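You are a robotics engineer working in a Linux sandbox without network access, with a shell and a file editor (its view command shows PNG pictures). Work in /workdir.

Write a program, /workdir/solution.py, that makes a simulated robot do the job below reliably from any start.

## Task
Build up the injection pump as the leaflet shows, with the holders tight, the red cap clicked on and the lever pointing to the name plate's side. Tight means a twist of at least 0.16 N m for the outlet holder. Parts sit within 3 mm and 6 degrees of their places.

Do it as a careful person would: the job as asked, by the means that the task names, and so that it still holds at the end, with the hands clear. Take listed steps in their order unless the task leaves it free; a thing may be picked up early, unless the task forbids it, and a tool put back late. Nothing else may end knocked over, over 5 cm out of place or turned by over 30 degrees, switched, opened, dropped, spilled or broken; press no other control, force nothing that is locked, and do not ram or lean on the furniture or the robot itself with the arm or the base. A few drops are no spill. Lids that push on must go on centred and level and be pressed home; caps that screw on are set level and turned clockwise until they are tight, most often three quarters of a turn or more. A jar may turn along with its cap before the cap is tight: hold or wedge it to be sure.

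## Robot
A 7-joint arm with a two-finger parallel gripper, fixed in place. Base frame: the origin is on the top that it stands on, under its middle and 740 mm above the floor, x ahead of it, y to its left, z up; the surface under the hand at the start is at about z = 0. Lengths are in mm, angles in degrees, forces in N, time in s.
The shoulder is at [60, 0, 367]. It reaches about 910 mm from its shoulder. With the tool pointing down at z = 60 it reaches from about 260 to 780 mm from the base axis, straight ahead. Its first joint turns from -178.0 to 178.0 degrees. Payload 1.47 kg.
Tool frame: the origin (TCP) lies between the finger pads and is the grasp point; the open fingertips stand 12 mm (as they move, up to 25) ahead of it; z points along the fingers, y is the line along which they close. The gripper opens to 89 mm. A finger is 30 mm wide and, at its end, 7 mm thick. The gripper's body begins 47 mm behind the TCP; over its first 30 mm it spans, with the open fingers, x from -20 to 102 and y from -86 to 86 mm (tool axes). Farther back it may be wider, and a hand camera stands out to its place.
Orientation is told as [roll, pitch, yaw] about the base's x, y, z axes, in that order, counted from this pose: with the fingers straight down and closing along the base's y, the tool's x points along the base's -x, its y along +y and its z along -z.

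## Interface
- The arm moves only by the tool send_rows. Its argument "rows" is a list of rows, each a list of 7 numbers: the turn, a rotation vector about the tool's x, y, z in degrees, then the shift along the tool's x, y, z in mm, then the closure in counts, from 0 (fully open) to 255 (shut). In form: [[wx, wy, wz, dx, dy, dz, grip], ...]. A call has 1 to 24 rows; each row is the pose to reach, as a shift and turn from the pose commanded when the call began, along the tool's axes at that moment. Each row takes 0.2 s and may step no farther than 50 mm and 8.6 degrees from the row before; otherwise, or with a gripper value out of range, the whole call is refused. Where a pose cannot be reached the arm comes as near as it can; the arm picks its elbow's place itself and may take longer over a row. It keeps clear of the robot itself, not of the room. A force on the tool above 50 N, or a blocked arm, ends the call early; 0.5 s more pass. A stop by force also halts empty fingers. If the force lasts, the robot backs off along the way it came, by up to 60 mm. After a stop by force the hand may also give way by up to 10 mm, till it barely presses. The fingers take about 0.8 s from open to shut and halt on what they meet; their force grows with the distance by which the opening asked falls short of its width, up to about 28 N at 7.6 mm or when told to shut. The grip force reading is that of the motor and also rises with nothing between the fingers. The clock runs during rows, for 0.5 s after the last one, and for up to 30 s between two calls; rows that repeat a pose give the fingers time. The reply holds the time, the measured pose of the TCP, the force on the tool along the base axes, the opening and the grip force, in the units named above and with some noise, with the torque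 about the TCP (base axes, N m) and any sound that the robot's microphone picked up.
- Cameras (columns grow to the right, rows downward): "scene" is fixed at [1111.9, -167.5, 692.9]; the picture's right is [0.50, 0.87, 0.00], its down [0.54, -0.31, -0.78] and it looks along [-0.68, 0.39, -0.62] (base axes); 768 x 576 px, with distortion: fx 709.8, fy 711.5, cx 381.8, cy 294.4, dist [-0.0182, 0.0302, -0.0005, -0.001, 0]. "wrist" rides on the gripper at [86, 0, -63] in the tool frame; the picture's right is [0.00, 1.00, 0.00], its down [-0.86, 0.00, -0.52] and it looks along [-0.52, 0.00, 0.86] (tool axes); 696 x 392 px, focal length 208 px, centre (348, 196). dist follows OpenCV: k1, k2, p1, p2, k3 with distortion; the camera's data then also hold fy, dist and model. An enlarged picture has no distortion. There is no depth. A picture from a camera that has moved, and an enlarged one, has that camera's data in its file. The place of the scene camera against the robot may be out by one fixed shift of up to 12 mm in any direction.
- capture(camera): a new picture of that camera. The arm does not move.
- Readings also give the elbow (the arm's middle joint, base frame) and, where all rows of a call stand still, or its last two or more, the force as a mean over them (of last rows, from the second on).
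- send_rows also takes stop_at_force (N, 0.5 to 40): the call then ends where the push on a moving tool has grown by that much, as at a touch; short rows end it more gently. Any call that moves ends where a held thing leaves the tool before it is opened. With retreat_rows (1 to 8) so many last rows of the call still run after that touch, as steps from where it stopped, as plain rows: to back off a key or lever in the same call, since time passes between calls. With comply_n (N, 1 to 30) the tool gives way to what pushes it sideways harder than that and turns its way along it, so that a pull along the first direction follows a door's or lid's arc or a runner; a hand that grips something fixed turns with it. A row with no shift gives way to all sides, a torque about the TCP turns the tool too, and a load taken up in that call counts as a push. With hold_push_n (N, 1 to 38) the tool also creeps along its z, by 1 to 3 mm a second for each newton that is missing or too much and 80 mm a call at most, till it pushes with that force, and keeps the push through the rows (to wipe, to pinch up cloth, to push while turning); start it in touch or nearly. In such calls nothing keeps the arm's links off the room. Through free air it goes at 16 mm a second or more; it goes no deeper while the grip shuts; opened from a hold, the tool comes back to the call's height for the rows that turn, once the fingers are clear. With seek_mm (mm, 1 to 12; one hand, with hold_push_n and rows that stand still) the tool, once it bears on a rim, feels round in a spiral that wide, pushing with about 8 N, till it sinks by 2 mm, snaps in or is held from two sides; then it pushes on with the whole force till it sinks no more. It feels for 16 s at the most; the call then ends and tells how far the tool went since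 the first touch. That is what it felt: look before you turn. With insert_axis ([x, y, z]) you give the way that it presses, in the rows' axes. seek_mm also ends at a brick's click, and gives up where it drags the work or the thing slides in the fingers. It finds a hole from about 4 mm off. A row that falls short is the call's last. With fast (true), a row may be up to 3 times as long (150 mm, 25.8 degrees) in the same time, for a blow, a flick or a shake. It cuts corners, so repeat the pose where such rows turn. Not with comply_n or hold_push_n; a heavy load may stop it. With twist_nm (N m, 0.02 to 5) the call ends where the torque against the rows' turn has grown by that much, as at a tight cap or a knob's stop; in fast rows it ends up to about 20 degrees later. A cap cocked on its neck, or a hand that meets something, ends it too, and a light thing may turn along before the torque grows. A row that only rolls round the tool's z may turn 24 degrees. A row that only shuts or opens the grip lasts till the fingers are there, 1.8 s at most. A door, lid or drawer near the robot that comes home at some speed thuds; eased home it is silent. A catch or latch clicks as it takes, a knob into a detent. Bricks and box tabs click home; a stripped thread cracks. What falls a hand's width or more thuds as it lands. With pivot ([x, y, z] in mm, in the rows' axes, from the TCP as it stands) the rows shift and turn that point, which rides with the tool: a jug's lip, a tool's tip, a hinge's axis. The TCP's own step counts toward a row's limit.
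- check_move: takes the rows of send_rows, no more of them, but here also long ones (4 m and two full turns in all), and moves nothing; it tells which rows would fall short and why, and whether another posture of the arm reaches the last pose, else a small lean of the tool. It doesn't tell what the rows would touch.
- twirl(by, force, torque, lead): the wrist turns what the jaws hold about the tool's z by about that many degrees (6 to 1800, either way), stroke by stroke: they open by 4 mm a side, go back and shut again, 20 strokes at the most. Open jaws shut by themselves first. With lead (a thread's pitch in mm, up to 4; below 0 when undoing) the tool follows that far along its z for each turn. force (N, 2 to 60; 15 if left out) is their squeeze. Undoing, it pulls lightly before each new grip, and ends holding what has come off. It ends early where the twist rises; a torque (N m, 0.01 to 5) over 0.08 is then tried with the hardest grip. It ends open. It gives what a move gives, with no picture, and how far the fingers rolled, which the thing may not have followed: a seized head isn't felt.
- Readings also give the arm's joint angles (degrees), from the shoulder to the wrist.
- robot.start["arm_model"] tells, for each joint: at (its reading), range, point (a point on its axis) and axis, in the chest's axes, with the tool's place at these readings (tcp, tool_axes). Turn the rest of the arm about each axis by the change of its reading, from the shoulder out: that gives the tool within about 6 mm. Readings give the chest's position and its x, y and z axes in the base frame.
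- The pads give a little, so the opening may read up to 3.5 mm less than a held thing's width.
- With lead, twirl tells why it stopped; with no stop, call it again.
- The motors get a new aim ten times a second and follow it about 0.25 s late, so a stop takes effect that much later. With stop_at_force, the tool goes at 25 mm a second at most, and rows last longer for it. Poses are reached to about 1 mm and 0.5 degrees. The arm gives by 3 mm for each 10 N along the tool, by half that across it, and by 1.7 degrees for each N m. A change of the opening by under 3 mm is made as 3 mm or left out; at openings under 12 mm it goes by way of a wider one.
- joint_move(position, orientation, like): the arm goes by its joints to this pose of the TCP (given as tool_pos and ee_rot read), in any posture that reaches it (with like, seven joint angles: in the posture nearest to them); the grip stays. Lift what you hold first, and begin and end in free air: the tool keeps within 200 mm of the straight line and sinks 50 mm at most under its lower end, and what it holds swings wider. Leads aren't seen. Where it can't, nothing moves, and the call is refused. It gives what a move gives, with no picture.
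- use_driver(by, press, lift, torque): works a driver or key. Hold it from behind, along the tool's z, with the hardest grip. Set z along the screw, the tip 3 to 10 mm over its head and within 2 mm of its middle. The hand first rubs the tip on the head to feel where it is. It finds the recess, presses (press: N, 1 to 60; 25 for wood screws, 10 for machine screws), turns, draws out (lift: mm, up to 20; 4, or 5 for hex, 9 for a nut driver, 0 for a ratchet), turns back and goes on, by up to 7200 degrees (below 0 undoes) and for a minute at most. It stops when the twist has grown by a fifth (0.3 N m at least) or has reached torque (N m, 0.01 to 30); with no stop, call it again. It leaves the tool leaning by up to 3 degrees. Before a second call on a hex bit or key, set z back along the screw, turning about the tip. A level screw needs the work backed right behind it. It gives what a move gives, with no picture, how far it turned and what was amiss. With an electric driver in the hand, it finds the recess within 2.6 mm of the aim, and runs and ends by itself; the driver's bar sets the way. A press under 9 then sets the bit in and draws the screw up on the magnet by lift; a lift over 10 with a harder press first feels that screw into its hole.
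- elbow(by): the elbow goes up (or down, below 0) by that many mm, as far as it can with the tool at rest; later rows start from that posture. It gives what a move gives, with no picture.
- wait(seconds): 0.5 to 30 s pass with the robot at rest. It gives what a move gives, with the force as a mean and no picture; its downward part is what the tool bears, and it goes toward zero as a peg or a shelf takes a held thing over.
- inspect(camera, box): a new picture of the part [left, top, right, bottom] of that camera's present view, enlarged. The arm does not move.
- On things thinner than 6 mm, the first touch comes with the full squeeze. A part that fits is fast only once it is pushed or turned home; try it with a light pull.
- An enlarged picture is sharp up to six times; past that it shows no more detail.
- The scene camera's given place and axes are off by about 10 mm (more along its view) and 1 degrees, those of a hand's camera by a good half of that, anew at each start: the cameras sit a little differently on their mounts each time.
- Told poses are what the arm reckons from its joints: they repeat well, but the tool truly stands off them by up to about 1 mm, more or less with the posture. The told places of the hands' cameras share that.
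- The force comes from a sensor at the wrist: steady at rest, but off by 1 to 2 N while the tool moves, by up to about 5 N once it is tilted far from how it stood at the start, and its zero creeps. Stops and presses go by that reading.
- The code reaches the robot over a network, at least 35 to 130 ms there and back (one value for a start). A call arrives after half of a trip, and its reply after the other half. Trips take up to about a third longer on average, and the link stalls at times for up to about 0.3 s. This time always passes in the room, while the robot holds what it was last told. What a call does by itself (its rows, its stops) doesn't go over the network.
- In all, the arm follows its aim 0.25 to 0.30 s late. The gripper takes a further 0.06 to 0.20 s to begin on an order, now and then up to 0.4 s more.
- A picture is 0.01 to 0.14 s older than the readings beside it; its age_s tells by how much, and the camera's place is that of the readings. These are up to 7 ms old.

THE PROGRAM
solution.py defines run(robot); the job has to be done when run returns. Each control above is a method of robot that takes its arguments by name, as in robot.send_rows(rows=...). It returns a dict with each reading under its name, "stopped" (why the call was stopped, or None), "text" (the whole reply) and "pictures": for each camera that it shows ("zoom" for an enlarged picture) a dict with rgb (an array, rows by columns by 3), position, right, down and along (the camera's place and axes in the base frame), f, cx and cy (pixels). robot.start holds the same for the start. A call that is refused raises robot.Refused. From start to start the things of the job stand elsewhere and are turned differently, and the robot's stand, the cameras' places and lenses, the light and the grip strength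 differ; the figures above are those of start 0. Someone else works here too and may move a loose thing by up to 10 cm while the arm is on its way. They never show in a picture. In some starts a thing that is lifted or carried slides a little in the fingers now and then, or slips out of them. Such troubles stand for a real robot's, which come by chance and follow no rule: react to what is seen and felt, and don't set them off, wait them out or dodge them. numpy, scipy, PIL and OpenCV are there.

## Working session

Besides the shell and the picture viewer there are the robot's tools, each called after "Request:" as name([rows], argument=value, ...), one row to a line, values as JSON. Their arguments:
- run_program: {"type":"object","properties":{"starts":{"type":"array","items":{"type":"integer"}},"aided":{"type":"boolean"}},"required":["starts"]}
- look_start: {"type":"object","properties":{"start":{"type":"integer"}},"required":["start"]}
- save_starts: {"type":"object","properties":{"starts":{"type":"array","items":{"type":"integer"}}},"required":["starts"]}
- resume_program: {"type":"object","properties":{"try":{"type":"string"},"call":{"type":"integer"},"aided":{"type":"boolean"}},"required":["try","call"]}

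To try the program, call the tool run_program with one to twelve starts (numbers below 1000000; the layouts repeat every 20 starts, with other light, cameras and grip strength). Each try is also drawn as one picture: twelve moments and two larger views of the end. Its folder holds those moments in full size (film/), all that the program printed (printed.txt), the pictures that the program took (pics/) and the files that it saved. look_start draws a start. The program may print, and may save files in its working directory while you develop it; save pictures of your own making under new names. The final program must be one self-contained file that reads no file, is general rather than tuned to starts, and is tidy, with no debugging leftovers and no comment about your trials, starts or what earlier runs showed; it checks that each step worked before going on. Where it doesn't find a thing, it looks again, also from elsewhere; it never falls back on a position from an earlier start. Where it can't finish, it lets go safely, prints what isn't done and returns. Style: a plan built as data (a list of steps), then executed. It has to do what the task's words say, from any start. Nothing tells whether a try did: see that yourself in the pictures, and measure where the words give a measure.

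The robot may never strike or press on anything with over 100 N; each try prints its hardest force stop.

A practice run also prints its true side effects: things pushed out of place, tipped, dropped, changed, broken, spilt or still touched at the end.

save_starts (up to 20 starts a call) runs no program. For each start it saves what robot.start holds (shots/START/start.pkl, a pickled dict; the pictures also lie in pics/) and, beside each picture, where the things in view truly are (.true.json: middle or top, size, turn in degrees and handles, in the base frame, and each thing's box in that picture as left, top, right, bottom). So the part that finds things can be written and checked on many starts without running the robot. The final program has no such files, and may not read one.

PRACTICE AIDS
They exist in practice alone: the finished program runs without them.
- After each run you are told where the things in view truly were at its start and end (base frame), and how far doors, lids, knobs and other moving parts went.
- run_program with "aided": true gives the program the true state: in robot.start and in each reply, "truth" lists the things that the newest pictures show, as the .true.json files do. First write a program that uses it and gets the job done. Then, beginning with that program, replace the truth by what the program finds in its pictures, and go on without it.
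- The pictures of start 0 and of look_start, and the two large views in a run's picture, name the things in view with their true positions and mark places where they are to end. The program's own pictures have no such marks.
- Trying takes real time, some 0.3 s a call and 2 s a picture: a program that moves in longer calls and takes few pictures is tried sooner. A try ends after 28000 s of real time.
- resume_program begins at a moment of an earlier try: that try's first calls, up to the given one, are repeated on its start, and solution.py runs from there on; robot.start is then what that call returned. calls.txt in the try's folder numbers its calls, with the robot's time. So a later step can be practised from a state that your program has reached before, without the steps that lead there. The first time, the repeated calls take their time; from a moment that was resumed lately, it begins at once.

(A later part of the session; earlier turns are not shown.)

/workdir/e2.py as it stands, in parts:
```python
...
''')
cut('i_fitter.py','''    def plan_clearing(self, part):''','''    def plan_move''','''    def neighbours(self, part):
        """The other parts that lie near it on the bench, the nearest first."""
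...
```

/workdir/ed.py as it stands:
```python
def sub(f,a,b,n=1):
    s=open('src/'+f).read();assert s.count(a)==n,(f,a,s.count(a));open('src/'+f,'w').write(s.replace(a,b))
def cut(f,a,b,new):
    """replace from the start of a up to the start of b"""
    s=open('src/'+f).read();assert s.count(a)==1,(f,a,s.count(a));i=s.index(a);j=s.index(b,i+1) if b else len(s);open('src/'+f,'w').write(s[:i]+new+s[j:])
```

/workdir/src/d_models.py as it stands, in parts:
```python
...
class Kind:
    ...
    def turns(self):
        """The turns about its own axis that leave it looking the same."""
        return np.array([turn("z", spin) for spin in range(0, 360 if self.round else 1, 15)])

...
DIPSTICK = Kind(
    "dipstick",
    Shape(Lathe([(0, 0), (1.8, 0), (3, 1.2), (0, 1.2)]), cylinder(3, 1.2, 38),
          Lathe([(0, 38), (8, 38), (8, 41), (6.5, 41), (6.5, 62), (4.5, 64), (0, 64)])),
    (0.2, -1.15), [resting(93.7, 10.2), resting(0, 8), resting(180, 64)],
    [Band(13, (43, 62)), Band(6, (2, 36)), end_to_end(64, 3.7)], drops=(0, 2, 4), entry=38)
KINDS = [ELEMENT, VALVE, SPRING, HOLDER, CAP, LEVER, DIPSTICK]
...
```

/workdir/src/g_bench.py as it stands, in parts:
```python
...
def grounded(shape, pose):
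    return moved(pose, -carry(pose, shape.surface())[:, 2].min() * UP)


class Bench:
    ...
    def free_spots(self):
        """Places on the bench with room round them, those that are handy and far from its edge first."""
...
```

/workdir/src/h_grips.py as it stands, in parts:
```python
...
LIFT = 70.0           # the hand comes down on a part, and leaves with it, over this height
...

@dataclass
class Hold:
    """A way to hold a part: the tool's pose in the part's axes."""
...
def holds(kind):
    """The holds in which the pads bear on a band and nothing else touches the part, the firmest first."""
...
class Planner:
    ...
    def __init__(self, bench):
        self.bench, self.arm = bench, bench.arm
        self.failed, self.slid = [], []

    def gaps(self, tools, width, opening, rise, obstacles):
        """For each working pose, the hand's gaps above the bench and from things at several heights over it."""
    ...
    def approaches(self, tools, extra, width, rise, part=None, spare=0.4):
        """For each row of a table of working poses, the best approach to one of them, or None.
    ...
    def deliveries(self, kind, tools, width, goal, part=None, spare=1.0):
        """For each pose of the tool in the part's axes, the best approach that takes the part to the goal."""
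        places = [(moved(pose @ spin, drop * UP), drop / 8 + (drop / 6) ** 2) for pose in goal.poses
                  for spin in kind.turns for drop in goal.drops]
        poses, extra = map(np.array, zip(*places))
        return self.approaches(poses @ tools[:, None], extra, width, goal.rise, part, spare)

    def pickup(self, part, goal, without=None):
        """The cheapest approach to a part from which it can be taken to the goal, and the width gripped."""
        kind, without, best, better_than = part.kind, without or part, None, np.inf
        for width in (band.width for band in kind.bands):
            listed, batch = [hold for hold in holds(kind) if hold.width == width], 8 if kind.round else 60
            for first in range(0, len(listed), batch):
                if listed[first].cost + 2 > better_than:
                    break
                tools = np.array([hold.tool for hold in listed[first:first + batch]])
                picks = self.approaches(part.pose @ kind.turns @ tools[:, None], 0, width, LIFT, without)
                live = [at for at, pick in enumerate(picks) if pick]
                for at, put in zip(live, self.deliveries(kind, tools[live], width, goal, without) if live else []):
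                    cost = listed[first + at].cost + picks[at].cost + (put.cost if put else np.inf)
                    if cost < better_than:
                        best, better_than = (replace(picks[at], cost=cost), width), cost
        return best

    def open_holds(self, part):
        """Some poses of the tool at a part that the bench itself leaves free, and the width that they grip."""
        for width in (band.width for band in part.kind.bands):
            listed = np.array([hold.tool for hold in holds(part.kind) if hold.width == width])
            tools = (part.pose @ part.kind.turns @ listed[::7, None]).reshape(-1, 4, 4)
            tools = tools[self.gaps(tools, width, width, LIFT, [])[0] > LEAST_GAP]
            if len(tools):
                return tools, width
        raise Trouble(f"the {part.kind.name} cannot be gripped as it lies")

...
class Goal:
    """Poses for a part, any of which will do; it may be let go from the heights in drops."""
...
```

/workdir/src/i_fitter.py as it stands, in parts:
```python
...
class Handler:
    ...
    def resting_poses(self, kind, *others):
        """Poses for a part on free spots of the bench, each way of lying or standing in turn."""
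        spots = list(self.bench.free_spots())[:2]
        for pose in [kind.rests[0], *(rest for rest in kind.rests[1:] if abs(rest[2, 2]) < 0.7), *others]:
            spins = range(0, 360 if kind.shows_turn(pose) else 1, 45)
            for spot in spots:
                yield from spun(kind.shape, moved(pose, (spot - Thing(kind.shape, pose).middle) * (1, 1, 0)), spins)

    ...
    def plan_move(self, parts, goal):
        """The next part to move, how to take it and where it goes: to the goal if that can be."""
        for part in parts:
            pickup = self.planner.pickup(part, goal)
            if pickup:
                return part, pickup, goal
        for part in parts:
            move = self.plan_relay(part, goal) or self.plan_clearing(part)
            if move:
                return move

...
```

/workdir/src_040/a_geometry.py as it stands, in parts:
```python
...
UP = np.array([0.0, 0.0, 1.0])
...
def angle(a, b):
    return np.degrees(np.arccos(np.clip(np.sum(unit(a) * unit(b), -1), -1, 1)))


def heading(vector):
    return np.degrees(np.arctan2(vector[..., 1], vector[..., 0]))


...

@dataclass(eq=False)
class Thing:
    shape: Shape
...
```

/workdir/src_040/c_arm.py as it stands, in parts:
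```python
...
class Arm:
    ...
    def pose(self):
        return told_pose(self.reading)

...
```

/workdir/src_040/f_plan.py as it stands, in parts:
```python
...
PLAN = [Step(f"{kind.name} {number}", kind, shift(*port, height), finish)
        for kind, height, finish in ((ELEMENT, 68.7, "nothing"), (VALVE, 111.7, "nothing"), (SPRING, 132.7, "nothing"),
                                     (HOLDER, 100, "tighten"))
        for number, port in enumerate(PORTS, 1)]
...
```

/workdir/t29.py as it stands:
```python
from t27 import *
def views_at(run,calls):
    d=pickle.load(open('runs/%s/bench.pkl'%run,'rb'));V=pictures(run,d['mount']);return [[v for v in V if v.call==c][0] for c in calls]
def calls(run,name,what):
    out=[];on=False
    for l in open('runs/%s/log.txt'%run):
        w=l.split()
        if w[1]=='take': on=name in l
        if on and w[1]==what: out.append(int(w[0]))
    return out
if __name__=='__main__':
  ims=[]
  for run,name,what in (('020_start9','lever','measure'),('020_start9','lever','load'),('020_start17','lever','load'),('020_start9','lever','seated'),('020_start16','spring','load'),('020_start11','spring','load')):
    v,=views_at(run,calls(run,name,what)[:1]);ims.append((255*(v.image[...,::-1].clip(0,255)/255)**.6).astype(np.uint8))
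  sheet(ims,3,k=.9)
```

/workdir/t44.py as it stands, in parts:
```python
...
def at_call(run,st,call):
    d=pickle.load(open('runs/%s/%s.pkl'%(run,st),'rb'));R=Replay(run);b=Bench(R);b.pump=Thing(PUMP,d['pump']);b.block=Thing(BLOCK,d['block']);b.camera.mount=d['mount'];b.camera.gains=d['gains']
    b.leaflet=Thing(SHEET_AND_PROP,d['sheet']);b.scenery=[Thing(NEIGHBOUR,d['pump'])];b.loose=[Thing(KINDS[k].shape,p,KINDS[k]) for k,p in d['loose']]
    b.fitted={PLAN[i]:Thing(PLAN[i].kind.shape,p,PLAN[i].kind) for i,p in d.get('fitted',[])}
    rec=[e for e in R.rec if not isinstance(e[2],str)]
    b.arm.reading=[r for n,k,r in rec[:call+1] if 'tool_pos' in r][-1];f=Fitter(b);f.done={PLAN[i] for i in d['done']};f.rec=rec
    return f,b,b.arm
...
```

```bash
cd /workdir; cat src/c_arm.py
```

```text
# ---------------------------------------------------------- hand and arm

FULL_OPENING = 88.9
PAD_HALF_WIDTH, PAD_LENGTH = 15.0, 38.0
EYE = (86, 0, -63)  # the wrist camera, in the tool's axes
STAND = Thing(Shape(Box((-150, 141), (-136, 225), (68, 103)), cylinder(112, 0, 70),
                    cylinder(66, 100, 430, (60, 0)), cylinder(45, 100, 900, (-115, 180))), np.eye(4))


def fingertip(opening):
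    """How far the fingertips stand ahead of the TCP; they swing on a linkage."""
    return np.sqrt(55 ** 2 - (opening / 2 - 9) ** 2) - 29.7


@lru_cache(maxsize=None)
def fingers(opening):
    """The two fingers in the tool's axes, their ends first."""
    half, tip = opening / 2, fingertip(opening)
    finger = [(15, half, half + 7, tip - 41, tip), (11, half + 7, half + 14, tip - 44, tip - 8.5),
              (12, half + 4, half + 19, tip - 70, tip - 40), (12, half + 19, half + 31, tip - 70, tip - 47),
              (12, half + 31, half + 42, tip - 70, tip - 56), (12, 20, 54 + 0.42 * opening, -80, tip - 62)]
    return Shape(*(Box((-x, x), (side * inner, side * outer), (back, front))
                   for x, inner, outer, back, front in finger for side in (-1, 1)))


@lru_cache(maxsize=None)
def hand(opening):
    """The fingers with the gripper's body and its camera."""
    return Shape(*fingers(opening).pieces,
                 Box((-22, 22), (-52, 52), (-77, -47)), Box((-38, 38), (-52, 52), (-150, -77)),
                 Box((-60, -30), (-19, 19), (-130, -88)), Box((72, 108), (-18, 18), (-100, -58)),
                 Box((30, 85), (-10, 10), (-145, -90)), Box((-40, 40), (-56, 56), (-180, -150)))


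@lru_cache(maxsize=None)
def hand_points(opening):
    """Points on the hand, and the room that each needs; only the fingers' ends may come close."""
    pieces = hand(opening).pieces
    ends = np.vstack([piece.surface(5.5) for piece in pieces[:4]])
    rest = np.vstack([piece.surface(13) for piece in pieces[4:]])
    return np.vstack([ends, rest]), np.r_[np.zeros(len(ends)), np.full(len(rest), 2.5)]


def told_pose(reading):
    return shift(*reading["tool_pos"]) @ turn("xyz", reading["ee_rot"]) @ FINGERS_DOWN


class Kinematics:
    """The arm's joints, for many postures at once."""
    MARGINS = np.array([12, 10, 100, 8, 36, 25, 13])

    def __init__(self, start):
        model = start["arm_model"]
        chest = shift(*start["chest position"])
        chest[:3, :3] = np.transpose(start["chest axes"])
        self.home = np.array(model["at"], float)
        self.low, self.high = np.transpose(model["range"]) + np.array([self.MARGINS, -self.MARGINS])
        self.points = carry(chest, np.array(model["point"], float))
        self.axes = unit(np.array(model["axis"]) @ chest[:3, :3].T)
        self.tool = told_pose(start)

    def forward(self, postures):
        """The tool's poses, and each joint's point and axis."""
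        pose = np.tile(np.eye(4), (len(postures), 1, 1))
        points, axes = [], []
        for point, axis, change in zip(self.points, self.axes, np.radians(postures - self.home).T):
            points.append(pose[:, :3] @ np.r_[point, 1])
            axes.append(pose[:, :3, :3] @ axis)
            cross = np.zeros((4, 4))
            cross[:3] = np.c_[np.cross(np.eye(3), axis), np.cross(point, axis)]
            change = change[:, None, None]
            pose = pose @ (np.eye(4) + np.sin(change) * cross + (1 - np.cos(change)) * (cross @ cross))
        return pose @ self.tool, np.stack(points, 1), np.stack(axes, 1)

    def solve(self, poses, postures, rounds=30):
        """From given postures to ones that reach the poses, elbow up; also tells which are usable."""
        postures = np.array(postures, float)
        for round_ in range(rounds):
            tool, points, axes = self.forward(postures)
            spin = Rotation.from_matrix(poses[:, :3, :3] @ tool[:, :3, :3].swapaxes(1, 2)).as_rotvec()
            error = np.c_[(poses[:, :3, 3] - tool[:, :3, 3]) / 300, spin]
            jacobian = np.concatenate([np.cross(axes, tool[:, None, :3, 3] - points) / 300, axes], 2)
            wish = np.zeros_like(postures)
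            if round_ < rounds - 5:
                wish[:, 2] = -0.15 * postures[:, 2]
                wish = np.radians(wish + 1.5 * (np.clip(postures, self.low + 14, self.high - 14) - postures))
            rest = error - np.einsum("nj,njk->nk", wish, jacobian)
            damped = jacobian.swapaxes(1, 2) @ jacobian + 2e-3 * np.eye(6)
            step = np.degrees(wish + (jacobian @ np.linalg.solve(damped, rest[..., None]))[..., 0])
            postures += step / np.maximum(1, abs(step).max(1, keepdims=True) / 25)
        return postures, (self.play(postures) > 0) & (norm(error, axis=1) < 1e-3)

    def play(self, postures):
        """For each posture, how near a joint comes to the end of its range."""
        return np.minimum(postures - self.low, self.high - postures).min(1)

    def seeds(self, poses):
        """For each pose, postures to start solving from: the arm toward it, the wrist wound every way."""
        wrist = poses[:, :3] @ (0, 0, -240, 1) - self.points[0]
        wrists = grid([-80, 0, 80], [-120, 0, 120])
        seeds = np.tile([0.0, 15, 0, 110, 0, 55, 0], (len(poses), len(wrists), 1))
        seeds[..., 0] = heading(wrist)[:, None]
        seeds[..., [4, 6]] = wrists
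        return seeds

    def balls(self, postures):
        """The tool's poses, and centres of balls that fill the forearm and the wrist."""
        tool, points, axes = self.forward(postures)
        forearm = [points[:, 5] - back * axes[:, 4] for back in range(0, 350, 40)]
        motor = [points[:, 5] + side * axes[:, 5] for side in (-40, 40)]
        flange = [points[:, 6] - back * axes[:, 6] for back in (30, 65, 100)]
        return tool, np.stack(forearm + motor + flange, 1)


class Arm:
    """The robot's controls, with moves planned round the things in the room."""
    LINK_RADIUS = 55.0
    WIDE_GAP, NARROW_GAP = 14.0, 4.0

    def __init__(self, robot, obstacles):
        self.robot, self.obstacles = robot, obstacles
        self.reading = robot.start
        self.kinematics = Kinematics(robot.start)
        self.opening = FULL_OPENING
        self.held = None
        self.at_rest = True

    @property
    def pose(self):
        return told_pose(self.reading)

    @property
    def posture(self):
        return np.array(self.reading["joint angles"], float)

    @property
    def width(self):
        return round(self.reading["grip_width"])

    @property
    def downward(self):
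        """Straight down, in the tool's axes."""
        return (-UP @ self.pose[:3, :3]).tolist()

    def call(self, control, **arguments):
        self.reading = getattr(self.robot, control)(**arguments)
        self.at_rest = control == "wait"
        return self.reading

    def rest(self):
        if not self.at_rest:
            self.call("wait", seconds=0.5)

    def send(self, steps, **options):
        closure = float(np.clip(255 * (1 - self.opening / FULL_OPENING), 0, 255))
        return self.call("send_rows", rows=[[*map(float, np.roll(step, 3)), closure] for step in steps], **options)

    def grip(self, opening):
        self.opening = opening
        return self.send([np.zeros(6)] * 2)["grip_width"]

    def line(self, target, stride=20.0, **options):
        """Moves straight to a pose; tells whether a force or a limit cut the move short."""
        way = between(self.pose, target)
        count = int(np.clip(np.ceil(max(norm(way[:3]) / stride, norm(way[3:]) / 5)), 1, 23))
        steps = [way * min(1, (number + 1) / count) for number in range(count + 1)]
        return bool(self.send(steps, **options)["stopped"])

    def trim(self, target):
        """Takes out what is left of the way to a pose, unless the tool touches something."""
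        free = np.array(self.reading["contact_force"])
        for _ in range(3):
            way = between(self.pose, target)
            if norm(way[:3]) < 0.55 and norm(way[3:]) < 0.4 or norm(self.reading["contact_force"] - free) > 2.5:
                break
            self.line(target)

    def room(self, tools, opening, obstacles):
        """For each pose of the tool, the gap between the hand and the obstacles."""
        points, needs = hand_points(opening)
        return np.concatenate([(distance(obstacles, carry(tools[first:first + 100], points)) - needs).min(1)
                               for first in range(0, len(tools), 100)])

    def link_room(self, postures):
        """For each posture, the gap between the arm's links and the room."""
        balls = self.kinematics.balls(postures)[1]
        gaps = distance(self.obstacles(), balls, self.LINK_RADIUS + Shape.FAR)
        return np.minimum(gaps, balls[..., 2]).min(1) - self.LINK_RADIUS

    def body_room(self, postures):
        """For each posture, the gap that the arm, the hand and its load keep from the room."""
        tools = self.kinematics.forward(postures)[0]
        points, needs = hand_points(self.width)
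        if self.held:
            load = carry(self.held.pose, self.held.shape.surface())
            points, needs = np.vstack([points, load]), np.r_[needs, np.zeros(len(load))]
        points = carry(tools, points)
        gaps = np.minimum(distance(self.obstacles(), points), points[..., 2]) - needs
        return np.minimum(gaps.min(1), self.link_room(postures))

    def postures_for(self, poses, then=(), spare=1.0):
        """For each pose the best posture and its cost, infinite where there is none.

        From that posture the arm can go on through the poses listed in then. With spare, it keeps more room.
        """
        seeds = self.kinematics.seeds(poses)
        count = seeds.shape[1]
        postures, usable = self.kinematics.solve(np.repeat(poses, count, 0), seeds.reshape(-1, 7))
        onward = postures.copy()
        for later in (poses, *then):
            live = np.flatnonzero(usable)
            if len(live):
                reached, good = self.kinematics.solve(later[live // count], onward[live], 12)
                usable[live] = (good & (abs(reached - onward[live]).max(1) < 45)
                                & (self.kinematics.play(reached) > 3 * spare) & (self.link_room(reached) > 4 + 7 * spare))
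                onward[live] = reached
        cost = norm((postures - self.posture) * [2, 2, 2, 2, 1, 1, 0.5], axis=1) + abs(postures[:, 2])
        cost = np.where(usable, cost, np.inf).reshape(-1, count)
        return postures.reshape(-1, count, 7)[np.arange(len(poses)), cost.argmin(1)], cost.min(1)

    def raised(self, posture, rise):
        """A posture with the tool higher, and nearer to the base where it would be out of reach."""
        tool = self.kinematics.forward(posture[None])[0][0]
        inward = unit((self.kinematics.points[0] - tool[:3, 3]) * (1, 1, 0))
        poses = np.array([moved(tool, rise * (UP + share * inward)) for share in (0, 0.3, 0.8, -0.5)])
        postures, usable = self.kinematics.solve(poses, np.tile(posture, (len(poses), 1)), 15)
        return postures[usable][0] if usable.any() else posture

    def leg_room(self, start, end, ends):
        """The smallest gap on a leg; a route may leave and reach a tight spot without being faulted for it."""
        postures = np.linspace(start, end, int(norm((end - start) * [12, 12, 8, 9, 5, 5, 3]) / 14) + 2)
        from_ends = norm(postures[:, None] - ends, axis=-1)
        allowance = np.maximum(self.WIDE_GAP + 1.5 - self.body_room(ends) - 2 * from_ends, 0).max(1)
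        return (self.body_room(postures) + allowance).min()

    def routes(self, goal):
        """Lists of postures that lead to the goal, the more direct ones first."""
        start = self.posture
        yield [goal]
        for rise in (50, 110, 190, 290):
            above_start, above_goal = self.raised(start, rise), self.raised(goal, rise)
            yield [self.raised((start + goal) / 2, rise), goal]
            yield [above_start, goal]
            yield [above_goal, goal]
            yield [above_start, above_goal, goal]
            yield [above_start, self.raised((above_start + above_goal) / 2, rise), above_goal, goal]
        above_start, above_goal = self.raised(start, 110), self.raised(goal, 110)
        for stop in self.detours((start + goal) / 2):
            yield [above_start, stop, above_goal, goal]

    def detours(self, middle):
        """Postures scattered round a given one that leave plenty of room, the nearest first."""
        offsets = np.random.default_rng(0).normal(0, 35, (400, 7))
        stops = middle + offsets[np.argsort(norm(offsets, axis=1))]
        stops = stops[self.kinematics.play(stops) > 0]
        return stops[self.body_room(stops) > 25][:40] if len(stops) else []

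    def swing(self, start, end, target=None):
        """Goes by the joints; in halves where the tool would stray far from a straight line or the arm refuses."""
        tools = self.kinematics.forward(np.linspace(start, end, 9))[0]
        places, target = tools[:, :3, 3], tools[-1] if target is None else target
        strays = norm(places - np.linspace(places[0], places[-1], 9), axis=1).max() > 110
        if not (strays or places[:, 2].min() < places[[0, -1], 2].min() - 30 or abs(end - start).max() > 160):
            angles = Rotation.from_matrix((target @ FINGERS_DOWN)[:3, :3]).as_euler("xyz", degrees=True)
            try:
                self.call("joint_move", position=target[:3, 3].tolist(), orientation=angles.tolist(), like=end.tolist())
            except self.robot.Refused:
                note("refused", start.round(), end.round())  #DBG
                if abs(end - start).max() > 12:
                    return self.swing_in_halves(start, end, target)
                self.line(target)
            if self.reading["stopped"]:
                raise Trouble(f"the arm was stopped on its way: {self.reading['stopped']}")
        else:
            self.swing_in_halves(start, end, target)

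    def swing_in_halves(self, start, end, target):
        self.swing(start, (start + end) / 2)
        self.swing((start + end) / 2, end, target)

    def travel(self, target, posture):
        """Takes the tool through free air to a pose, in the given posture; tells whether there was a way."""
        ends = np.array([self.posture, posture])
        best, best_gap = None, self.NARROW_GAP
        for route in self.routes(posture):
            legs = list(zip([ends[0]] + route, route))
            gaps = list(takewhile(lambda gap: gap > best_gap + 1, (self.leg_room(*leg, ends) for leg in legs)))
            if len(gaps) == len(legs):
                best, best_gap = legs, min(gaps)
            if best_gap >= self.WIDE_GAP - 1:
                break
        if best is None:
            return False
        for start, end in best[:-1]:
            self.swing(start, end)
        self.swing(*best[-1], target)
        return norm(between(self.pose, target)) < 5

    def climb(self, height):
        """Takes the tool up to a height, where it is much lower."""
        if self.pose[2, 3] < height - 50:
            posture = self.raised(self.posture, height - self.pose[2, 3])
            self.travel(self.kinematics.forward(posture[None])[0][0], posture)
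```

```bash
cd /workdir; cat > t85.py <<'E'
from t44 import *
import sys
for run,st in (('045_start410',747),('045_start419',703)):
    f,b,a=at_call(run,'state%d'%st,st);kind=DIPSTICK;seat=b.pump.pose@PLAN[-1].seat
    print(run,b.pump.pose[:3,3].round(),heading(b.pump.pose[:3,0]),seat[:3,3].round())
    part=[p for p in b.loose if p.kind is kind][0]
    for drop in (0,2,4,6,9,13,18):
      goal=Goal([seat],(drop,),kind.entry+22)
      for spare in (1.0,0.4):
        out={}
        for w in (13,6,64.4):
            L=[h for h in holds(kind) if abs(h.width-w)<.1]
            tools=np.array([h.tool for h in L])
            puts=[]
            for i in range(0,len(L),40): puts+=f.planner.deliveries(kind,tools[i:i+40],L[0].width,goal,part,spare)
            out[w]=sorted({int(round(angle(h.tool[:3,2],-UP))) for h,p in zip(L,puts) if p})
        print(drop,spare,out,flush=True)
E
OMP_NUM_THREADS=1 timeout 550 python t85.py; grep -n -A14 '== dipstick' runs/033_start310/log.txt | cut -c1-160;  grep -h 'take dipstick' runs/0[2-4]*/log.txt | grep direct | cut -d' ' -f2- | sed 's/\[.*\]//' | awk '{print $7,$8}' | sed 's/.*\///' | sort | uniq -c
```

```text
045_start410 [ 10. 471.  -0.] 45.00699427091439 [-69. 392.  28.]
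0 1.0 {13: [0, 15, 60], 6: [], 64.4: []}
0 0.4 {13: [0, 15, 45, 60], 6: [], 64.4: []}
2 1.0 {13: [0, 15, 60], 6: [], 64.4: []}
2 0.4 {13: [0, 15, 45, 60], 6: [], 64.4: []}
4 1.0 {13: [0, 15, 60], 6: [], 64.4: []}
4 0.4 {13: [0, 15, 30, 45, 60], 6: [], 64.4: []}
6 1.0 {13: [0, 15, 30, 45, 60], 6: [], 64.4: []}
6 0.4 {13: [0, 15, 30, 45, 60, 75], 6: [], 64.4: []}
9 1.0 {13: [0, 15, 30, 45, 60, 75], 6: [], 64.4: []}
9 0.4 {13: [0, 15, 30, 45, 60, 75], 6: [], 64.4: []}
13 1.0 {13: [0, 15, 30, 45, 60, 75], 6: [], 64.4: []}
13 0.4 {13: [0, 15, 30, 45, 60, 75], 6: [], 64.4: []}
18 1.0 {13: [0, 15, 30, 45, 60, 75], 6: [], 64.4: []}
18 0.4 {13: [0, 15, 30, 45, 60, 75], 6: [], 64.4: []}
045_start419 [ 10. 470.   0.] 45.20533867672731 [-69. 391.  28.]
0 1.0 {13: [0, 15, 60], 6: [], 64.4: []}
0 0.4 {13: [0, 15, 45, 60], 6: [], 64.4: []}
2 1.0 {13: [0, 15, 60], 6: [], 64.4: []}
2 0.4 {13: [0, 15, 45, 60], 6: [], 64.4: []}
4 1.0 {13: [0, 15, 60], 6: [], 64.4: []}
4 0.4 {13: [0, 15, 30, 45, 60], 6: [], 64.4: []}
6 1.0 {13: [0, 15, 30, 45, 60], 6: [], 64.4: []}
6 0.4 {13: [0, 15, 30, 45, 60, 75], 6: [], 64.4: []}
9 1.0 {13: [0, 15, 30, 45, 60, 75], 6: [], 64.4: []}
9 0.4 {13: [0, 15, 30, 45, 60, 75], 6: [], 64.4: []}
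13 1.0 {13: [0, 15, 30, 45, 60, 75], 6: [], 64.4: []}
13 0.4 {13: [0, 15, 30, 45, 60, 75], 6: [], 64.4: []}
18 1.0 {13: [0, 15, 30, 45, 60, 75], 6: [], 64.4: []}
18 0.4 {13: [0, 15, 30, 45, 60, 75], 6: [], 64.4: []}
189: 598 == dipstick t=1217
190- 598 TROUBLE no dipstick is to be seen
191- 602 pump 0.84 [-0.03  0.06 -0.7   0.02  0.03 -0.07]
192- 603 seated 0.11 [-0.05  0.03 -2.88  0.04 -0.03 -0.  ] e 0.06 c 0.04 slant 30
193- 606 pump 0.85 [ 0.01  0.25 -0.64  0.01  0.02  0.03]
194- 607 seated 0.84 [-0.11  0.15 -6.52  0.32  0.15 -0.  ] e 0.67 c 0.87 slant 30
195- 610 pump 0.80 [-0.08  0.15 -0.52  0.01 -0.    0.02]
196- 611 seated 0.82 [-0.03  0.26 -6.82  0.22  0.02  0.  ] e 0.62 c 0.84 slant 30
197- 614 pump 0.78 [-0.04  0.81 -0.54  0.02 -0.    0.04]
198- 615 seated 0.80 [-0.05  0.23 -6.81  0.3   0.1   0.  ] e 0.65 c 0.85 slant 30
199- 618 pump 0.70 [-0.02  0.86 -0.31  0.01  0.    0.03]
200- 619 seated 0.89 [-0.17 -0.25  0.9   0.06  1.22  0.44] e 0.74 c 0.88 slant 30
201- 622 pump 0.75 [-0.16  0.92 -0.5   0.01  0.01  0.02]
202- 623 seated 0.95 [ 0.07  0.5   0.41  0.34 -0.01 -0.  ] e 0.95 c 0.82 slant 30
203- 632 leaflet 0.97
--
205: 673 == dipstick t=1300
206- 673 drag 0 [-29. -33.   0.] [330.68 756.36  55.55] [ 0.23  0.41 -0.88]
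207- 682 dragged [-25.58 -30.06   6.25] [5.1, 3.9, 4.7] None
208- 689 leaflet 0.96
209- 693 block 1.41 0.64
210- 733 examine dipstick [363. 732.   8.] 93 -> ('dipstick', '94', array([-1. ,  0.3, -0. ]))
211- 733 take dipstick [362. 732.   8.] RELAY cost 6.9 tilt 25/93 w64
212- 737 measure 0.82 [-0.38  0.22  0.32  0.07  0.16  0.  ]
213- 743 grip 64.4 63.9 [-0.06 -0.08  0.34 -0.29  0.34 -0.07]
214- 744 bring 1.0 tilt 10 [ 69.  20.  -1. 138.  22.  13. -45.]
215- 747 load [0.73 0.73] [ 0.43 -0.51 -0.02 -0.08 -0.05  0.01]
216- 749 lower  [0.05 0.17 0.39] [1.0, -0.1, 0.2]
217- 751 take dipstick [237. 413.   8.] direct cost 7.9 tilt 64/30 w13
218- 756 measure 0.32 [-0.33  0.63  0.22 -3.63 -0.92 -0.24]
219- 762 examine dipstick [237. 424.   8.] 94 -> ('dipstick', '94', array([0. , 0.2, 0. ]))
      5 0
      4 0 w13
     15 30
     27 45
      1 45 w13
      9 60
      1 60 w13
      3 75
      6 90
```

```bash
cd /workdir; cat > t86.py <<'E'
from t44 import *
import sys
for run,st in (('045_start410',747),):
    f,b,a=at_call(run,'state%d'%st,st);kind=DIPSTICK;seat=b.pump.pose@PLAN[-1].seat
    part=[p for p in b.loose if p.kind is kind][0]
    L=[h for h in holds(kind) if h.width==13];tools=np.array([h.tool for h in L])
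    res={}
    for drop,spare in ((0,1),(4,1),(4,.4),(6,1)):
        goal=Goal([seat],(drop,),kind.entry+22);puts=[]
        for i in range(0,len(L),40): puts+=f.planner.deliveries(kind,tools[i:i+40],13,goal,part,spare)
        res[drop,spare]=puts
    T=(part.pose@kind.turns@tools[:,None])
    free=(f.planner.gaps(T.reshape(-1,4,4),13,18,LIFT,[])[0].reshape(len(L),-1)).max(1)
    for i,h in enumerate(L):
        if any(r[i] for r in res.values()) and free[i]>0.3:
            print('%.1f'%h.cost,h.tool[:3,2].round(2),h.tool[:3,0].round(2),h.tool[:3,3].round(1),'bench %.1f'%free[i],[('%.1f'%r[i].cost if r[i] else '-') for r in res.values()])
    print(list(b.free_spots()))
E
OMP_NUM_THREADS=1 timeout 550 python t86.py; grep -n -A28 'def free_spots' src/g_bench.py
```

```text
2.9 [ 0.5   0.   -0.87] [-0.87  0.   -0.5 ] [-20.6   0.   71.4] bench 1.5 ['-', '-', '-', '3.8']
3.5 [ 0.5   0.   -0.87] [-0.87  0.   -0.5 ] [-22.1   0.   71.4] bench 3.0 ['-', '-', '-', '3.6']
[array([137.28, 343.6 ,  -0.21]), array([193.84, 456.75,  -0.2 ]), array([391.82, 485.06,  -0.19]), array([377.7 , 357.77,  -0.2 ]), array([264.57, 244.62,  -0.21]), array([ 24.15, 287.02,  -0.22]), array([165.59, 173.9 ,  -0.22])]
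225:    def free_spots(self):
226-        """Places on the bench with room round them, those that are handy and far from its edge first."""
227-        places = grid(range(-160, 361, 20), range(-340, 61, 20), [0])
228-        to_edge = np.minimum(places - BENCH_TOP.low, BENCH_TOP.high - places)[:, :2].min(1)
229-        spots = carry(self.pump.pose, places)
230-        room = distance(self.obstacles(), spots + 5 * UP, far=130)
231-        costs = np.where(room > 65, abs(norm(spots[:, :2], axis=1) - 480) / 3 - room - np.minimum(to_edge, 200) / 2, np.inf)
232-        while np.isfinite(costs.min()):
233-            spot = spots[costs.argmin()]
234-            costs[norm(spots - spot, axis=1) < 120] = np.inf
235-            yield spot
236-
237-    def forget_gone(self, view, parts):
238-        for part in parts:
239-            covers = self.covers(but=part)
240-            _, pose = refine([view], part.shape, part.pose, AT_REST, covers, reaches=(2, 1.5, 1))
241-            seen = evidence(view, replace(part, pose=pose), covers)
242-            if seen.shown > 0.6 and (seen.edges < 0.25 or seen.colour < 0.05):
243-                self.loose.remove(part)
244-
245-    def scan(self, view, spot, radius, on_block=False):
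246-        """Adds the parts that show round a spot, on the bench or on the block."""
247-        floor, ticks = BLOCK.high[2] if on_block else 0, np.arange(-radius, radius, 0.8)
248-        places = (spot * (1, 1, 0) + grid(ticks, ticks, [floor + 10])).reshape(len(ticks), -1, 3)
249-        plan, below = view.colours(places), view.onto(view.project(places), floor * UP)
250-        if on_block:
251-            unexplained = (likeness(plan, WOOD) < 0.3) & (distance([self.block], below - 15 * UP) < -2)
252-        else:
253-            past_edge = BENCH_TOP.distance(carry(inv(self.pump.pose), below) - 15 * UP)
```

```bash
cd /workdir; tail -5 runs/045_start410/calls.txt | cut -c1-200; tail -5 runs/045_start419/calls.txt | cut -c1-200; tail -5 runs/045_start410/printed.txt | cut -c1-200; tail -4 runs/045_start410/log.txt| cut -c1-200; for r in runs/0[2-4]*; do echo $(tail -1 $r/calls.txt | cut -c1-40) $r; done | sort -n | tail -12; ls -la --time-style=full-iso runs/045_start410 runs/045_start419 | cut -c25-
```

```text
1082 2689.6 s send_rows
1083 2691.8 s send_rows
1084 2693.2 s joint_move
1085 2694.3 s wait
1086 2694.3 s inspect
1043 2575.1 s send_rows
1044 2577.2 s send_rows
1045 2578.7 s joint_move
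1046 2579.7 s wait
1047 2579.8 s inspect
dipstick: the part did not come up with the hand
dipstick: the arm was stopped on its way: the held thing left the tool; the commanded pose is now the measured one
dipstick: the arm was stopped on its way: the held thing left the tool; the commanded pose is now the measured one
dipstick: the part did not come up with the hand
dipstick: the part is not in the hand
1076 bring 0.6 tilt 4 [ 69.  23.   1. 131.   7.  25. 109.]
1079 load [0.81 0.81] [ 0.14  0.16 -0.26  0.19  0.41  0.  ]
1081 lower  [-0.34  0.26 -0.06] [-0.2, 0.5, 0.6]
1086 examine dipstick [222. 428.   9.] 94 -> ('dipstick', '94', array([ 0.5, -0.3, -0.5])) 
1086 2694.3 s inspect runs/045_start410
1195 1867.5 s inspect runs/025_start120
1196 1898.7 s inspect runs/026_start128
1279 2015.0 s inspect runs/041_start410
1319 3423.0 s inspect runs/022_start5
1357 2143.2 s inspect runs/026_start138
1360 2819.5 s send_rows runs/038_start308
1379 2152.8 s inspect runs/033_start315
1438 2417.4 s send_rows runs/041_start412
1666 3370.5 s inspect runs/040_start400
1779 3488.2 s inspect runs/040_start402
1797 2512.5 s capture runs/044_start412


nt     4096 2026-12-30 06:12:54.050783167 +0000 .
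nt     4096 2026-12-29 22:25:20.681757839 +0000 ..
nt     3366 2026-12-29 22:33:22.413215103 +0000 bench.pkl
nt    23290 1970-01-01 00:00:00.000000000 +0000 calls.txt
nt     4096 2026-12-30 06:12:53.966783164 +0000 film
nt  1322790 1970-01-01 00:00:00.000000000 +0000 film.png
nt    20656 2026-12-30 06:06:49.006769825 +0000 log.txt
nt    20480 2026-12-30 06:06:44.961072865 +0000 pics
nt      422 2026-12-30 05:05:40.466635743 +0000 printed.txt
nt 70993178 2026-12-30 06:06:44.978769678 +0000 record.pkl
nt   106117 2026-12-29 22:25:16.554476973 +0000 solution.py
nt     3390 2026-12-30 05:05:59.973153143 +0000 state1018.pkl
nt     3366 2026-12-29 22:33:22.413080363 +0000 state118.pkl
nt     3391 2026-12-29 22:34:12.663416358 +0000 state143.pkl
nt     3395 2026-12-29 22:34:53.528346072 +0000 state165.pkl
nt     3397 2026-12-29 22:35:46.125840677 +0000 state190.pkl
nt     3399 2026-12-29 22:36:31.274868006 +0000 state218.pkl
nt     3401 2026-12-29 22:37:11.379795886 +0000 state244.pkl
nt     3403 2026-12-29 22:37:50.341785239 +0000 state269.pkl
nt     3405 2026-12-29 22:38:23.448633170 +0000 state292.pkl
nt     3407 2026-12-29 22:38:56.873566028 +0000 state317.pkl
nt     3409 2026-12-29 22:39:43.010380968 +0000 state342.pkl
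nt     3383 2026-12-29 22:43:24.633127448 +0000 state387.pkl
nt     3385 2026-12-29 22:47:00.466724514 +0000 state434.pkl
nt     3413 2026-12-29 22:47:49.364551899 +0000 state451.pkl
nt     3387 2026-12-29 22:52:32.474623344 +0000 state501.pkl
nt     3417 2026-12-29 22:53:27.182989163 +0000 state527.pkl
nt     3390 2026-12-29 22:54:56.726713656 +0000 state572.pkl
nt     3418 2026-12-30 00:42:15.014515804 +0000 state747.pkl
nt     3390 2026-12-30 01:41:29.081374745 +0000 state805.pkl
nt     3390 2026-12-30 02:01:47.363115740 +0000 state826.pkl
nt     3418 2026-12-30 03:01:10.134908422 +0000 state900.pkl



nt     4096 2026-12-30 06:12:35.418782486 +0000 .
nt     4096 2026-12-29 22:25:20.681757839 +0000 ..
nt     3366 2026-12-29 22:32:36.449350463 +0000 bench.pkl
nt    22462 1970-01-01 00:00:00.000000000 +0000 calls.txt
nt     4096 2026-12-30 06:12:35.334782483 +0000 film
nt  1375342 1970-01-01 00:00:00.000000000 +0000 film.png
nt    20341 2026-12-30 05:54:12.206742165 +0000 log.txt
nt    20480 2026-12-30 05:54:08.441547757 +0000 pics
nt      452 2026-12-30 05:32:09.350862101 +0000 printed.txt
nt 81080450 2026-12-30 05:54:08.458742028 +0000 record.pkl
nt   106117 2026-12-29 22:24:54.274769411 +0000 solution.py
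nt     3418 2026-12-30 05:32:25.361539457 +0000 state1023.pkl
nt     3366 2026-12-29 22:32:36.449188443 +0000 state113.pkl
nt     3387 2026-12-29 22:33:29.523878709 +0000 state132.pkl
nt     3391 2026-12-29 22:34:11.280145191 +0000 state158.pkl
nt     3395 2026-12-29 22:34:47.833778568 +0000 state181.pkl
nt     3397 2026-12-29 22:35:49.371684334 +0000 state205.pkl
nt     3399 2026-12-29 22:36:24.893782116 +0000 state231.pkl
nt     3401 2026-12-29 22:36:58.933891318 +0000 state254.pkl
nt     3403 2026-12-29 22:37:35.434395082 +0000 state277.pkl
nt     3405 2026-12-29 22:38:06.865072229 +0000 state299.pkl
nt     3407 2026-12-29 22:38:42.403151160 +0000 state327.pkl
nt     3409 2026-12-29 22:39:20.553639986 +0000 state352.pkl
nt     3383 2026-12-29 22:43:17.157133984 +0000 state396.pkl
nt     3385 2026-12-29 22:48:29.061914103 +0000 state459.pkl
nt     3387 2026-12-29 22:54:02.933820786 +0000 state525.pkl
nt     3417 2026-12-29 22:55:16.142116449 +0000 state550.pkl
nt     3390 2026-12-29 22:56:22.764643618 +0000 state591.pkl
nt     3390 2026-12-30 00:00:16.279005913 +0000 state659.pkl
nt     3390 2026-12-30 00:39:15.251072409 +0000 state703.pkl
nt     3390 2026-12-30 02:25:07.017100644 +0000 state821.pkl
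```

```bash
cd /workdir; cat > t87.py <<'E'
from t44 import *
import sys
f,b,a=at_call('045_start410','state747',747);kind=DIPSTICK;seat=b.pump.pose@PLAN[-1].seat
part=[p for p in b.loose if p.kind is kind][0]
for k in KINDS:
    t=time.time();L=holds(k);print(k.name,[(bd.width,sum(h.width==bd.width for h in L)) for bd in k.bands],'%.1f s'%(time.time()-t))
goal=Goal([seat],kind.drops,kind.entry+22)
import cProfile,pstats
t=time.time();pr=cProfile.Profile();pr.enable();print(f.planner.pickup(part,goal));pr.disable();print(time.time()-t)
pstats.Stats(pr).sort_stats('cumtime').print_stats(14)
poses=list(f.resting_poses(kind,grounded(part.shape,part.pose)));print(len(poses))
for p in poses[:3]:
    t=time.time();r=f.planner.pickup(part,Goal([p],(0,)));print(bool(r),time.time()-t)
E
OMP_NUM_THREADS=1 timeout 550 python t87.py | cut -c1-150; sed -n 1,140p src/a_geometry.py
```

```text
pumping element [(23, 752), (16, 510)] 1.0 s
delivery valve [(23, 608)] 0.3 s
delivery spring [(15.6, 1088)] 0.5 s
outlet holder [(33.6, 751), (80.4, 264)] 0.8 s
red cap [(29, 936)] 0.5 s
lever [(22, 922), (10, 1654), (56.6, 2288)] 3.3 s
dipstick [(13, 468), (6, 805), (64.4, 296)] 1.3 s
None
17.287984371185303
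         15728584 function calls in 17.288 seconds

   Ordered by: cumulative time
   List reduced from 201 to 14 due to restriction <14>

   ncalls  tottime  percall  cumtime  percall filename:lineno(function)
        1    0.010    0.010   17.288   17.288 /workdir/src/h_grips.py:132(pickup)
      301    0.035    0.000   17.145    0.057 /workdir/src/h_grips.py:98(approaches)
      584    0.048    0.000    9.054    0.016 /workdir/src/h_grips.py:87(gaps)
      116    0.010    0.000    8.003    0.069 /workdir/src/c_arm.py:201(postures_for)
     1231    0.612    0.000    7.607    0.006 /workdir/src/a_geometry.py:238(distance)
      957    0.017    0.000    7.487    0.008 /workdir/src/c_arm.py:178(room)
      347    0.677    0.002    7.430    0.021 /workdir/src/c_arm.py:75(solve)
      104    0.021    0.000    6.236    0.060 /workdir/src/h_grips.py:125(deliveries)
     6483    1.155    0.000    5.511    0.001 /workdir/src/c_arm.py:62(forward)
     4518    0.488    0.000    4.686    0.001 /workdir/src/a_geometry.py:198(distance)
    54002    2.732    0.000    3.333    0.000 /workdir/src/a_geometry.py:218(within)


32
True 0.3993849754333496
True 0.4035494327545166
True 0.4059889316558838
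"""Builds up the in-line injection pump as its leaflet shows.

Every thing is a solid model. The models' edges are matched to pictures of the
wrist camera to find, measure and check the parts, and the same models keep the
hand and the arm clear of the room. Lengths are in mm, angles in degrees, and a
pose is a 4 x 4 matrix in the robot's base frame.
"""
from contextlib import contextmanager
from dataclasses import dataclass, field, replace
from functools import lru_cache
from itertools import product, takewhile

import cv2
import numpy as np
from numpy.linalg import inv, norm
from scipy.optimize import least_squares
from scipy.spatial.transform import Rotation

UP = np.array([0.0, 0.0, 1.0])
FINGERS_DOWN = np.diag([-1.0, 1.0, -1.0, 1.0])


class Trouble(Exception):
    """A step did not work out; it may be tried again."""


# ------------------------------------------------------------------ poses

def shift(x=0.0, y=0.0, z=0.0):
    pose = np.eye(4)
    pose[:3, 3] = x, y, z
    return pose


def turn(axes, degrees):
    pose = np.eye(4)
    pose[:3, :3] = Rotation.from_euler(axes, degrees, degrees=True).as_matrix()
    return pose


def twist(six):
    """The pose for a shift (first three numbers) and a rotation vector, or the poses for a list of them."""
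    six = np.array(six, float)
    pose = np.tile(np.eye(4), six.shape[:-1] + (1, 1))
    pose[..., :3, 3] = six[..., :3]
    pose[..., :3, :3] = Rotation.from_rotvec(six[..., 3:], degrees=True).as_matrix()
    return pose


def between(start, end):
    """The shift and rotation vector from one pose to another, in the first one's axes."""
    step = inv(start) @ end
    return np.r_[step[:3, 3], Rotation.from_matrix(step[:3, :3]).as_rotvec(degrees=True)]


def moved(poses, by):
    poses = np.array(poses)
    poses[..., :3, 3] += by
    return poses


def carry(poses, points):
    """Points as they stand after one pose, or after each of many."""
    return points @ poses[..., :3, :3].swapaxes(-1, -2) + poses[..., None, :3, 3]


def unit(vectors):
    return vectors / (norm(vectors, axis=-1, keepdims=True) + 1e-12)


def angle(a, b):
    return np.degrees(np.arccos(np.clip(np.sum(unit(a) * unit(b), -1), -1, 1)))


def heading(vector):
    return np.degrees(np.arctan2(vector[..., 1], vector[..., 0]))


def grid(*axes):
    return np.stack(np.meshgrid(*axes, indexing="ij"), -1).reshape(-1, len(axes)).astype(float)


def spaced(low, high, spacing):
    return np.linspace(low, high, int(np.ceil(abs(high - low) / spacing)) + 1)


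# ----------------------------------------------------------------- solids

class Box:
    """A box along the axes. Only exact pieces are used to measure a pose."""

    def __init__(self, x, y, z, exact=False):
        self.low, self.high = np.sort(np.array([x, y, z], float)).T
        self.exact = exact

    def distance(self, points):
        out = np.maximum(self.low - points, points - self.high)
        return norm(np.maximum(out, 0), axis=-1) + np.minimum(out.max(-1), 0)

    def surface(self, spacing):
        points = grid(*(spaced(a, b, spacing) for a, b in zip(self.low, self.high)))
        return points[self.distance(points) > -1e-6]

    def edges(self, eye, spacing):
        for axis in range(3):
            values = list(zip(self.low, self.high))
            ticks = spaced(*values[axis], spacing)
            values[axis] = (ticks[1:] + ticks[:-1]) / 2
            points = grid(*values)
            yield points, np.tile(np.eye(3)[axis], (len(points), 1))


class Lathe:
    """An outline of (radius, height) pairs, turned about an upright axis."""
    CELL = 0.1

    def __init__(self, outline, at=(0, 0), exact=True):
        self.outline = np.array(outline, float)
        self.foot = np.array([*at, 0.0])
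        self.exact = exact
        radius, bottom, top = self.outline[:, 0].max(), self.outline[:, 1].min(), self.outline[:, 1].max()
        self.low = self.foot + (-radius, -radius, bottom)
        self.high = self.foot + (radius, radius, top)
        self.corner = np.array([0, bottom - 1])
        self.last_cell = np.round(np.array([radius + 1, top - bottom + 2]) / self.CELL)
        inside = np.zeros(self.last_cell[::-1].astype(int) + 1, np.uint8)
        cv2.fillPoly(inside, [np.round((self.outline - self.corner) / self.CELL).astype(np.int32)], 1)
        self.field = self.CELL * (cv2.distanceTransform(1 - inside, cv2.DIST_L2, 5)
                                  - cv2.distanceTransform(inside, cv2.DIST_L2, 5) + inside)

    def distance(self, points):
        x, y, z = np.moveaxis(points - self.foot, -1, 0)
        wanted = (np.stack([np.hypot(x, y), z], -1) - self.corner) / self.CELL
        cell = np.clip(wanted, 0, self.last_cell)
        index = (cell + 0.5).astype(int)
        value, beyond = self.field[index[..., 1], index[..., 0]], norm(wanted - cell, axis=-1) * self.CELL
        return np.where(beyond > 0, np.hypot(np.maximum(value - 1, 0), beyond + 1), value)

    def ring(self, radius, height, spacing):
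        turns = spaced(0, 2 * np.pi, min(spacing / max(radius, 0.1), 0.6))[1:] + 0.03
```

```bash
cd /workdir; cp -r src src_045; grep -n -B2 -A12 'class Thing' src/a_geometry.py; python - <<'E'
from ed import *
sub('h_grips.py','''@dataclass
class Hold:''','''@dataclass(eq=False)
class Hold:''')
sub('h_grips.py','''@dataclass
class Goal:''','''@dataclass(eq=False)
class Goal:''')
sub('h_grips.py','''        self.failed, self.slid = [], []
''','''        self.failed, self.slid = [], []
        self.ruled_out = set()  # pairs of a hold and a part or goal that it does not suit, as things stand
''')
cut('h_grips.py','    def pickup(self','    def open_holds','''    def pickup(self, part, goal, without=None):
        """The cheapest approach to a part from which it can be taken to the goal, and the width gripped."""
        kind, without, best, better_than = part.kind, without or part, None, np.inf
        for width in (band.width for band in kind.bands):
            listed = [hold for hold in holds(kind)
                      if hold.width == width and self.ruled_out.isdisjoint([(hold, part), (hold, goal)])]
            size = 8 if kind.round else 60
            for batch in (listed[first:first + size] for first in range(0, len(listed), size)):
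                if batch[0].cost + 2 > better_than:
                    break
                tools = np.array([hold.tool for hold in batch])
                picks = self.approaches(part.pose @ kind.turns @ tools[:, None], 0, width, LIFT, without)
                self.ruled_out.update((hold, part) for hold, pick in zip(batch, picks) if not pick)
                live = [at for at, pick in enumerate(picks) if pick]
                for at, put in zip(live, self.deliveries(kind, tools[live], width, goal, without) if live else []):
                    if not put:
                        self.ruled_out.add((batch[at], goal))
                    elif (cost := batch[at].cost + picks[at].cost + put.cost) < better_than:
                        best, better_than = (replace(picks[at], cost=cost), width), cost
        return best

''')
sub('i_fitter.py','''to the goal if that can be."""
''','''to the goal if that can be."""
        self.planner.ruled_out.clear()
''')
E
sh build.sh; cat > t88.py <<'E'
from t44 import *
import sys
f,b,a=at_call('045_start410','state747',747);kind=DIPSTICK;seat=b.pump.pose@PLAN[-1].seat
part=[p for p in b.loose if p.kind is kind][0]
goal=Goal([seat],kind.drops,kind.entry+22)
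orig=f.planner.pickup
def timed(*A,**K):
    t=time.time();r=orig(*A,**K);print('%s%.1f'%('+' if r else '-',time.time()-t),end=' ',flush=True);return r
f.planner.pickup=timed
t=time.time();mv=f.plan_move([part],goal);print(time.time()-t)
E
OMP_NUM_THREADS=1 timeout 550 python t88.py
```

```text
226-
227-@dataclass(eq=False)
228:class Thing:
229-    shape: Shape
230-    pose: np.ndarray
231-    kind: object = None
232-
233-    @property
234-    def middle(self):
235-        return carry(self.pose, self.shape.middle[None])[0]
236-
237-
238-def distance(things, points, far=Shape.FAR):
239-    """For points in an array of any form, the distance to the nearest thing."""
240-    flat = points.reshape(-1, 3)
-15.1 +0.3 -3.1 +0.3 -0.9 +0.3 -0.9 +0.3 -1.2 +0.3 -1.4 +0.3 -0.8 +0.2 -0.8 +0.3 -0.8 +0.3 -0.8 +0.3 -0.8 +0.3 -0.8 +0.3 -0.7 +0.3 -0.7 +0.3 -0.8 +0.3 -0.8 +0.3 -0.8 +0.3 -2.1 +0.3 -0.8 +0.2 -0.8 +0.3 -0.7 +0.2 -0.7 +0.3 -0.7 +0.3 -0.6 +0.3 -0.6 +0.3 -0.6 +0.2 -0.6 +0.3 -0.6 +0.3 -0.7 +0.3 -0.7 +0.3 -0.6 +0.3 -0.7 +0.3 -0.7 +6.6 -0.5 +6.5 -0.5 +5.8 -0.5 +6.0 -0.4 +5.7 -0.4 +5.6 -0.4 +5.9 -0.4 +6.1 -0.5 +6.4 -0.5 +5.6 -0.4 +5.7 -0.4 +5.7 -0.5 +5.7 -0.4 +6.0 -0.4 +6.1 -0.4 +5.8 -0.4 +5.9 -0.6 +5.9 -0.6 +5.6 -0.6 +5.7 -0.6 +6.1 -0.6 +5.8 -0.6 +5.9 -0.6 +6.0 -0.6 +5.5 -0.6 +6.0 -0.6 +5.8 -0.6 +6.4 -0.7 +6.6 -0.7 +6.4 -0.6 +6.8 -0.7 +5.9 -0.8 260.7336277961731
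```

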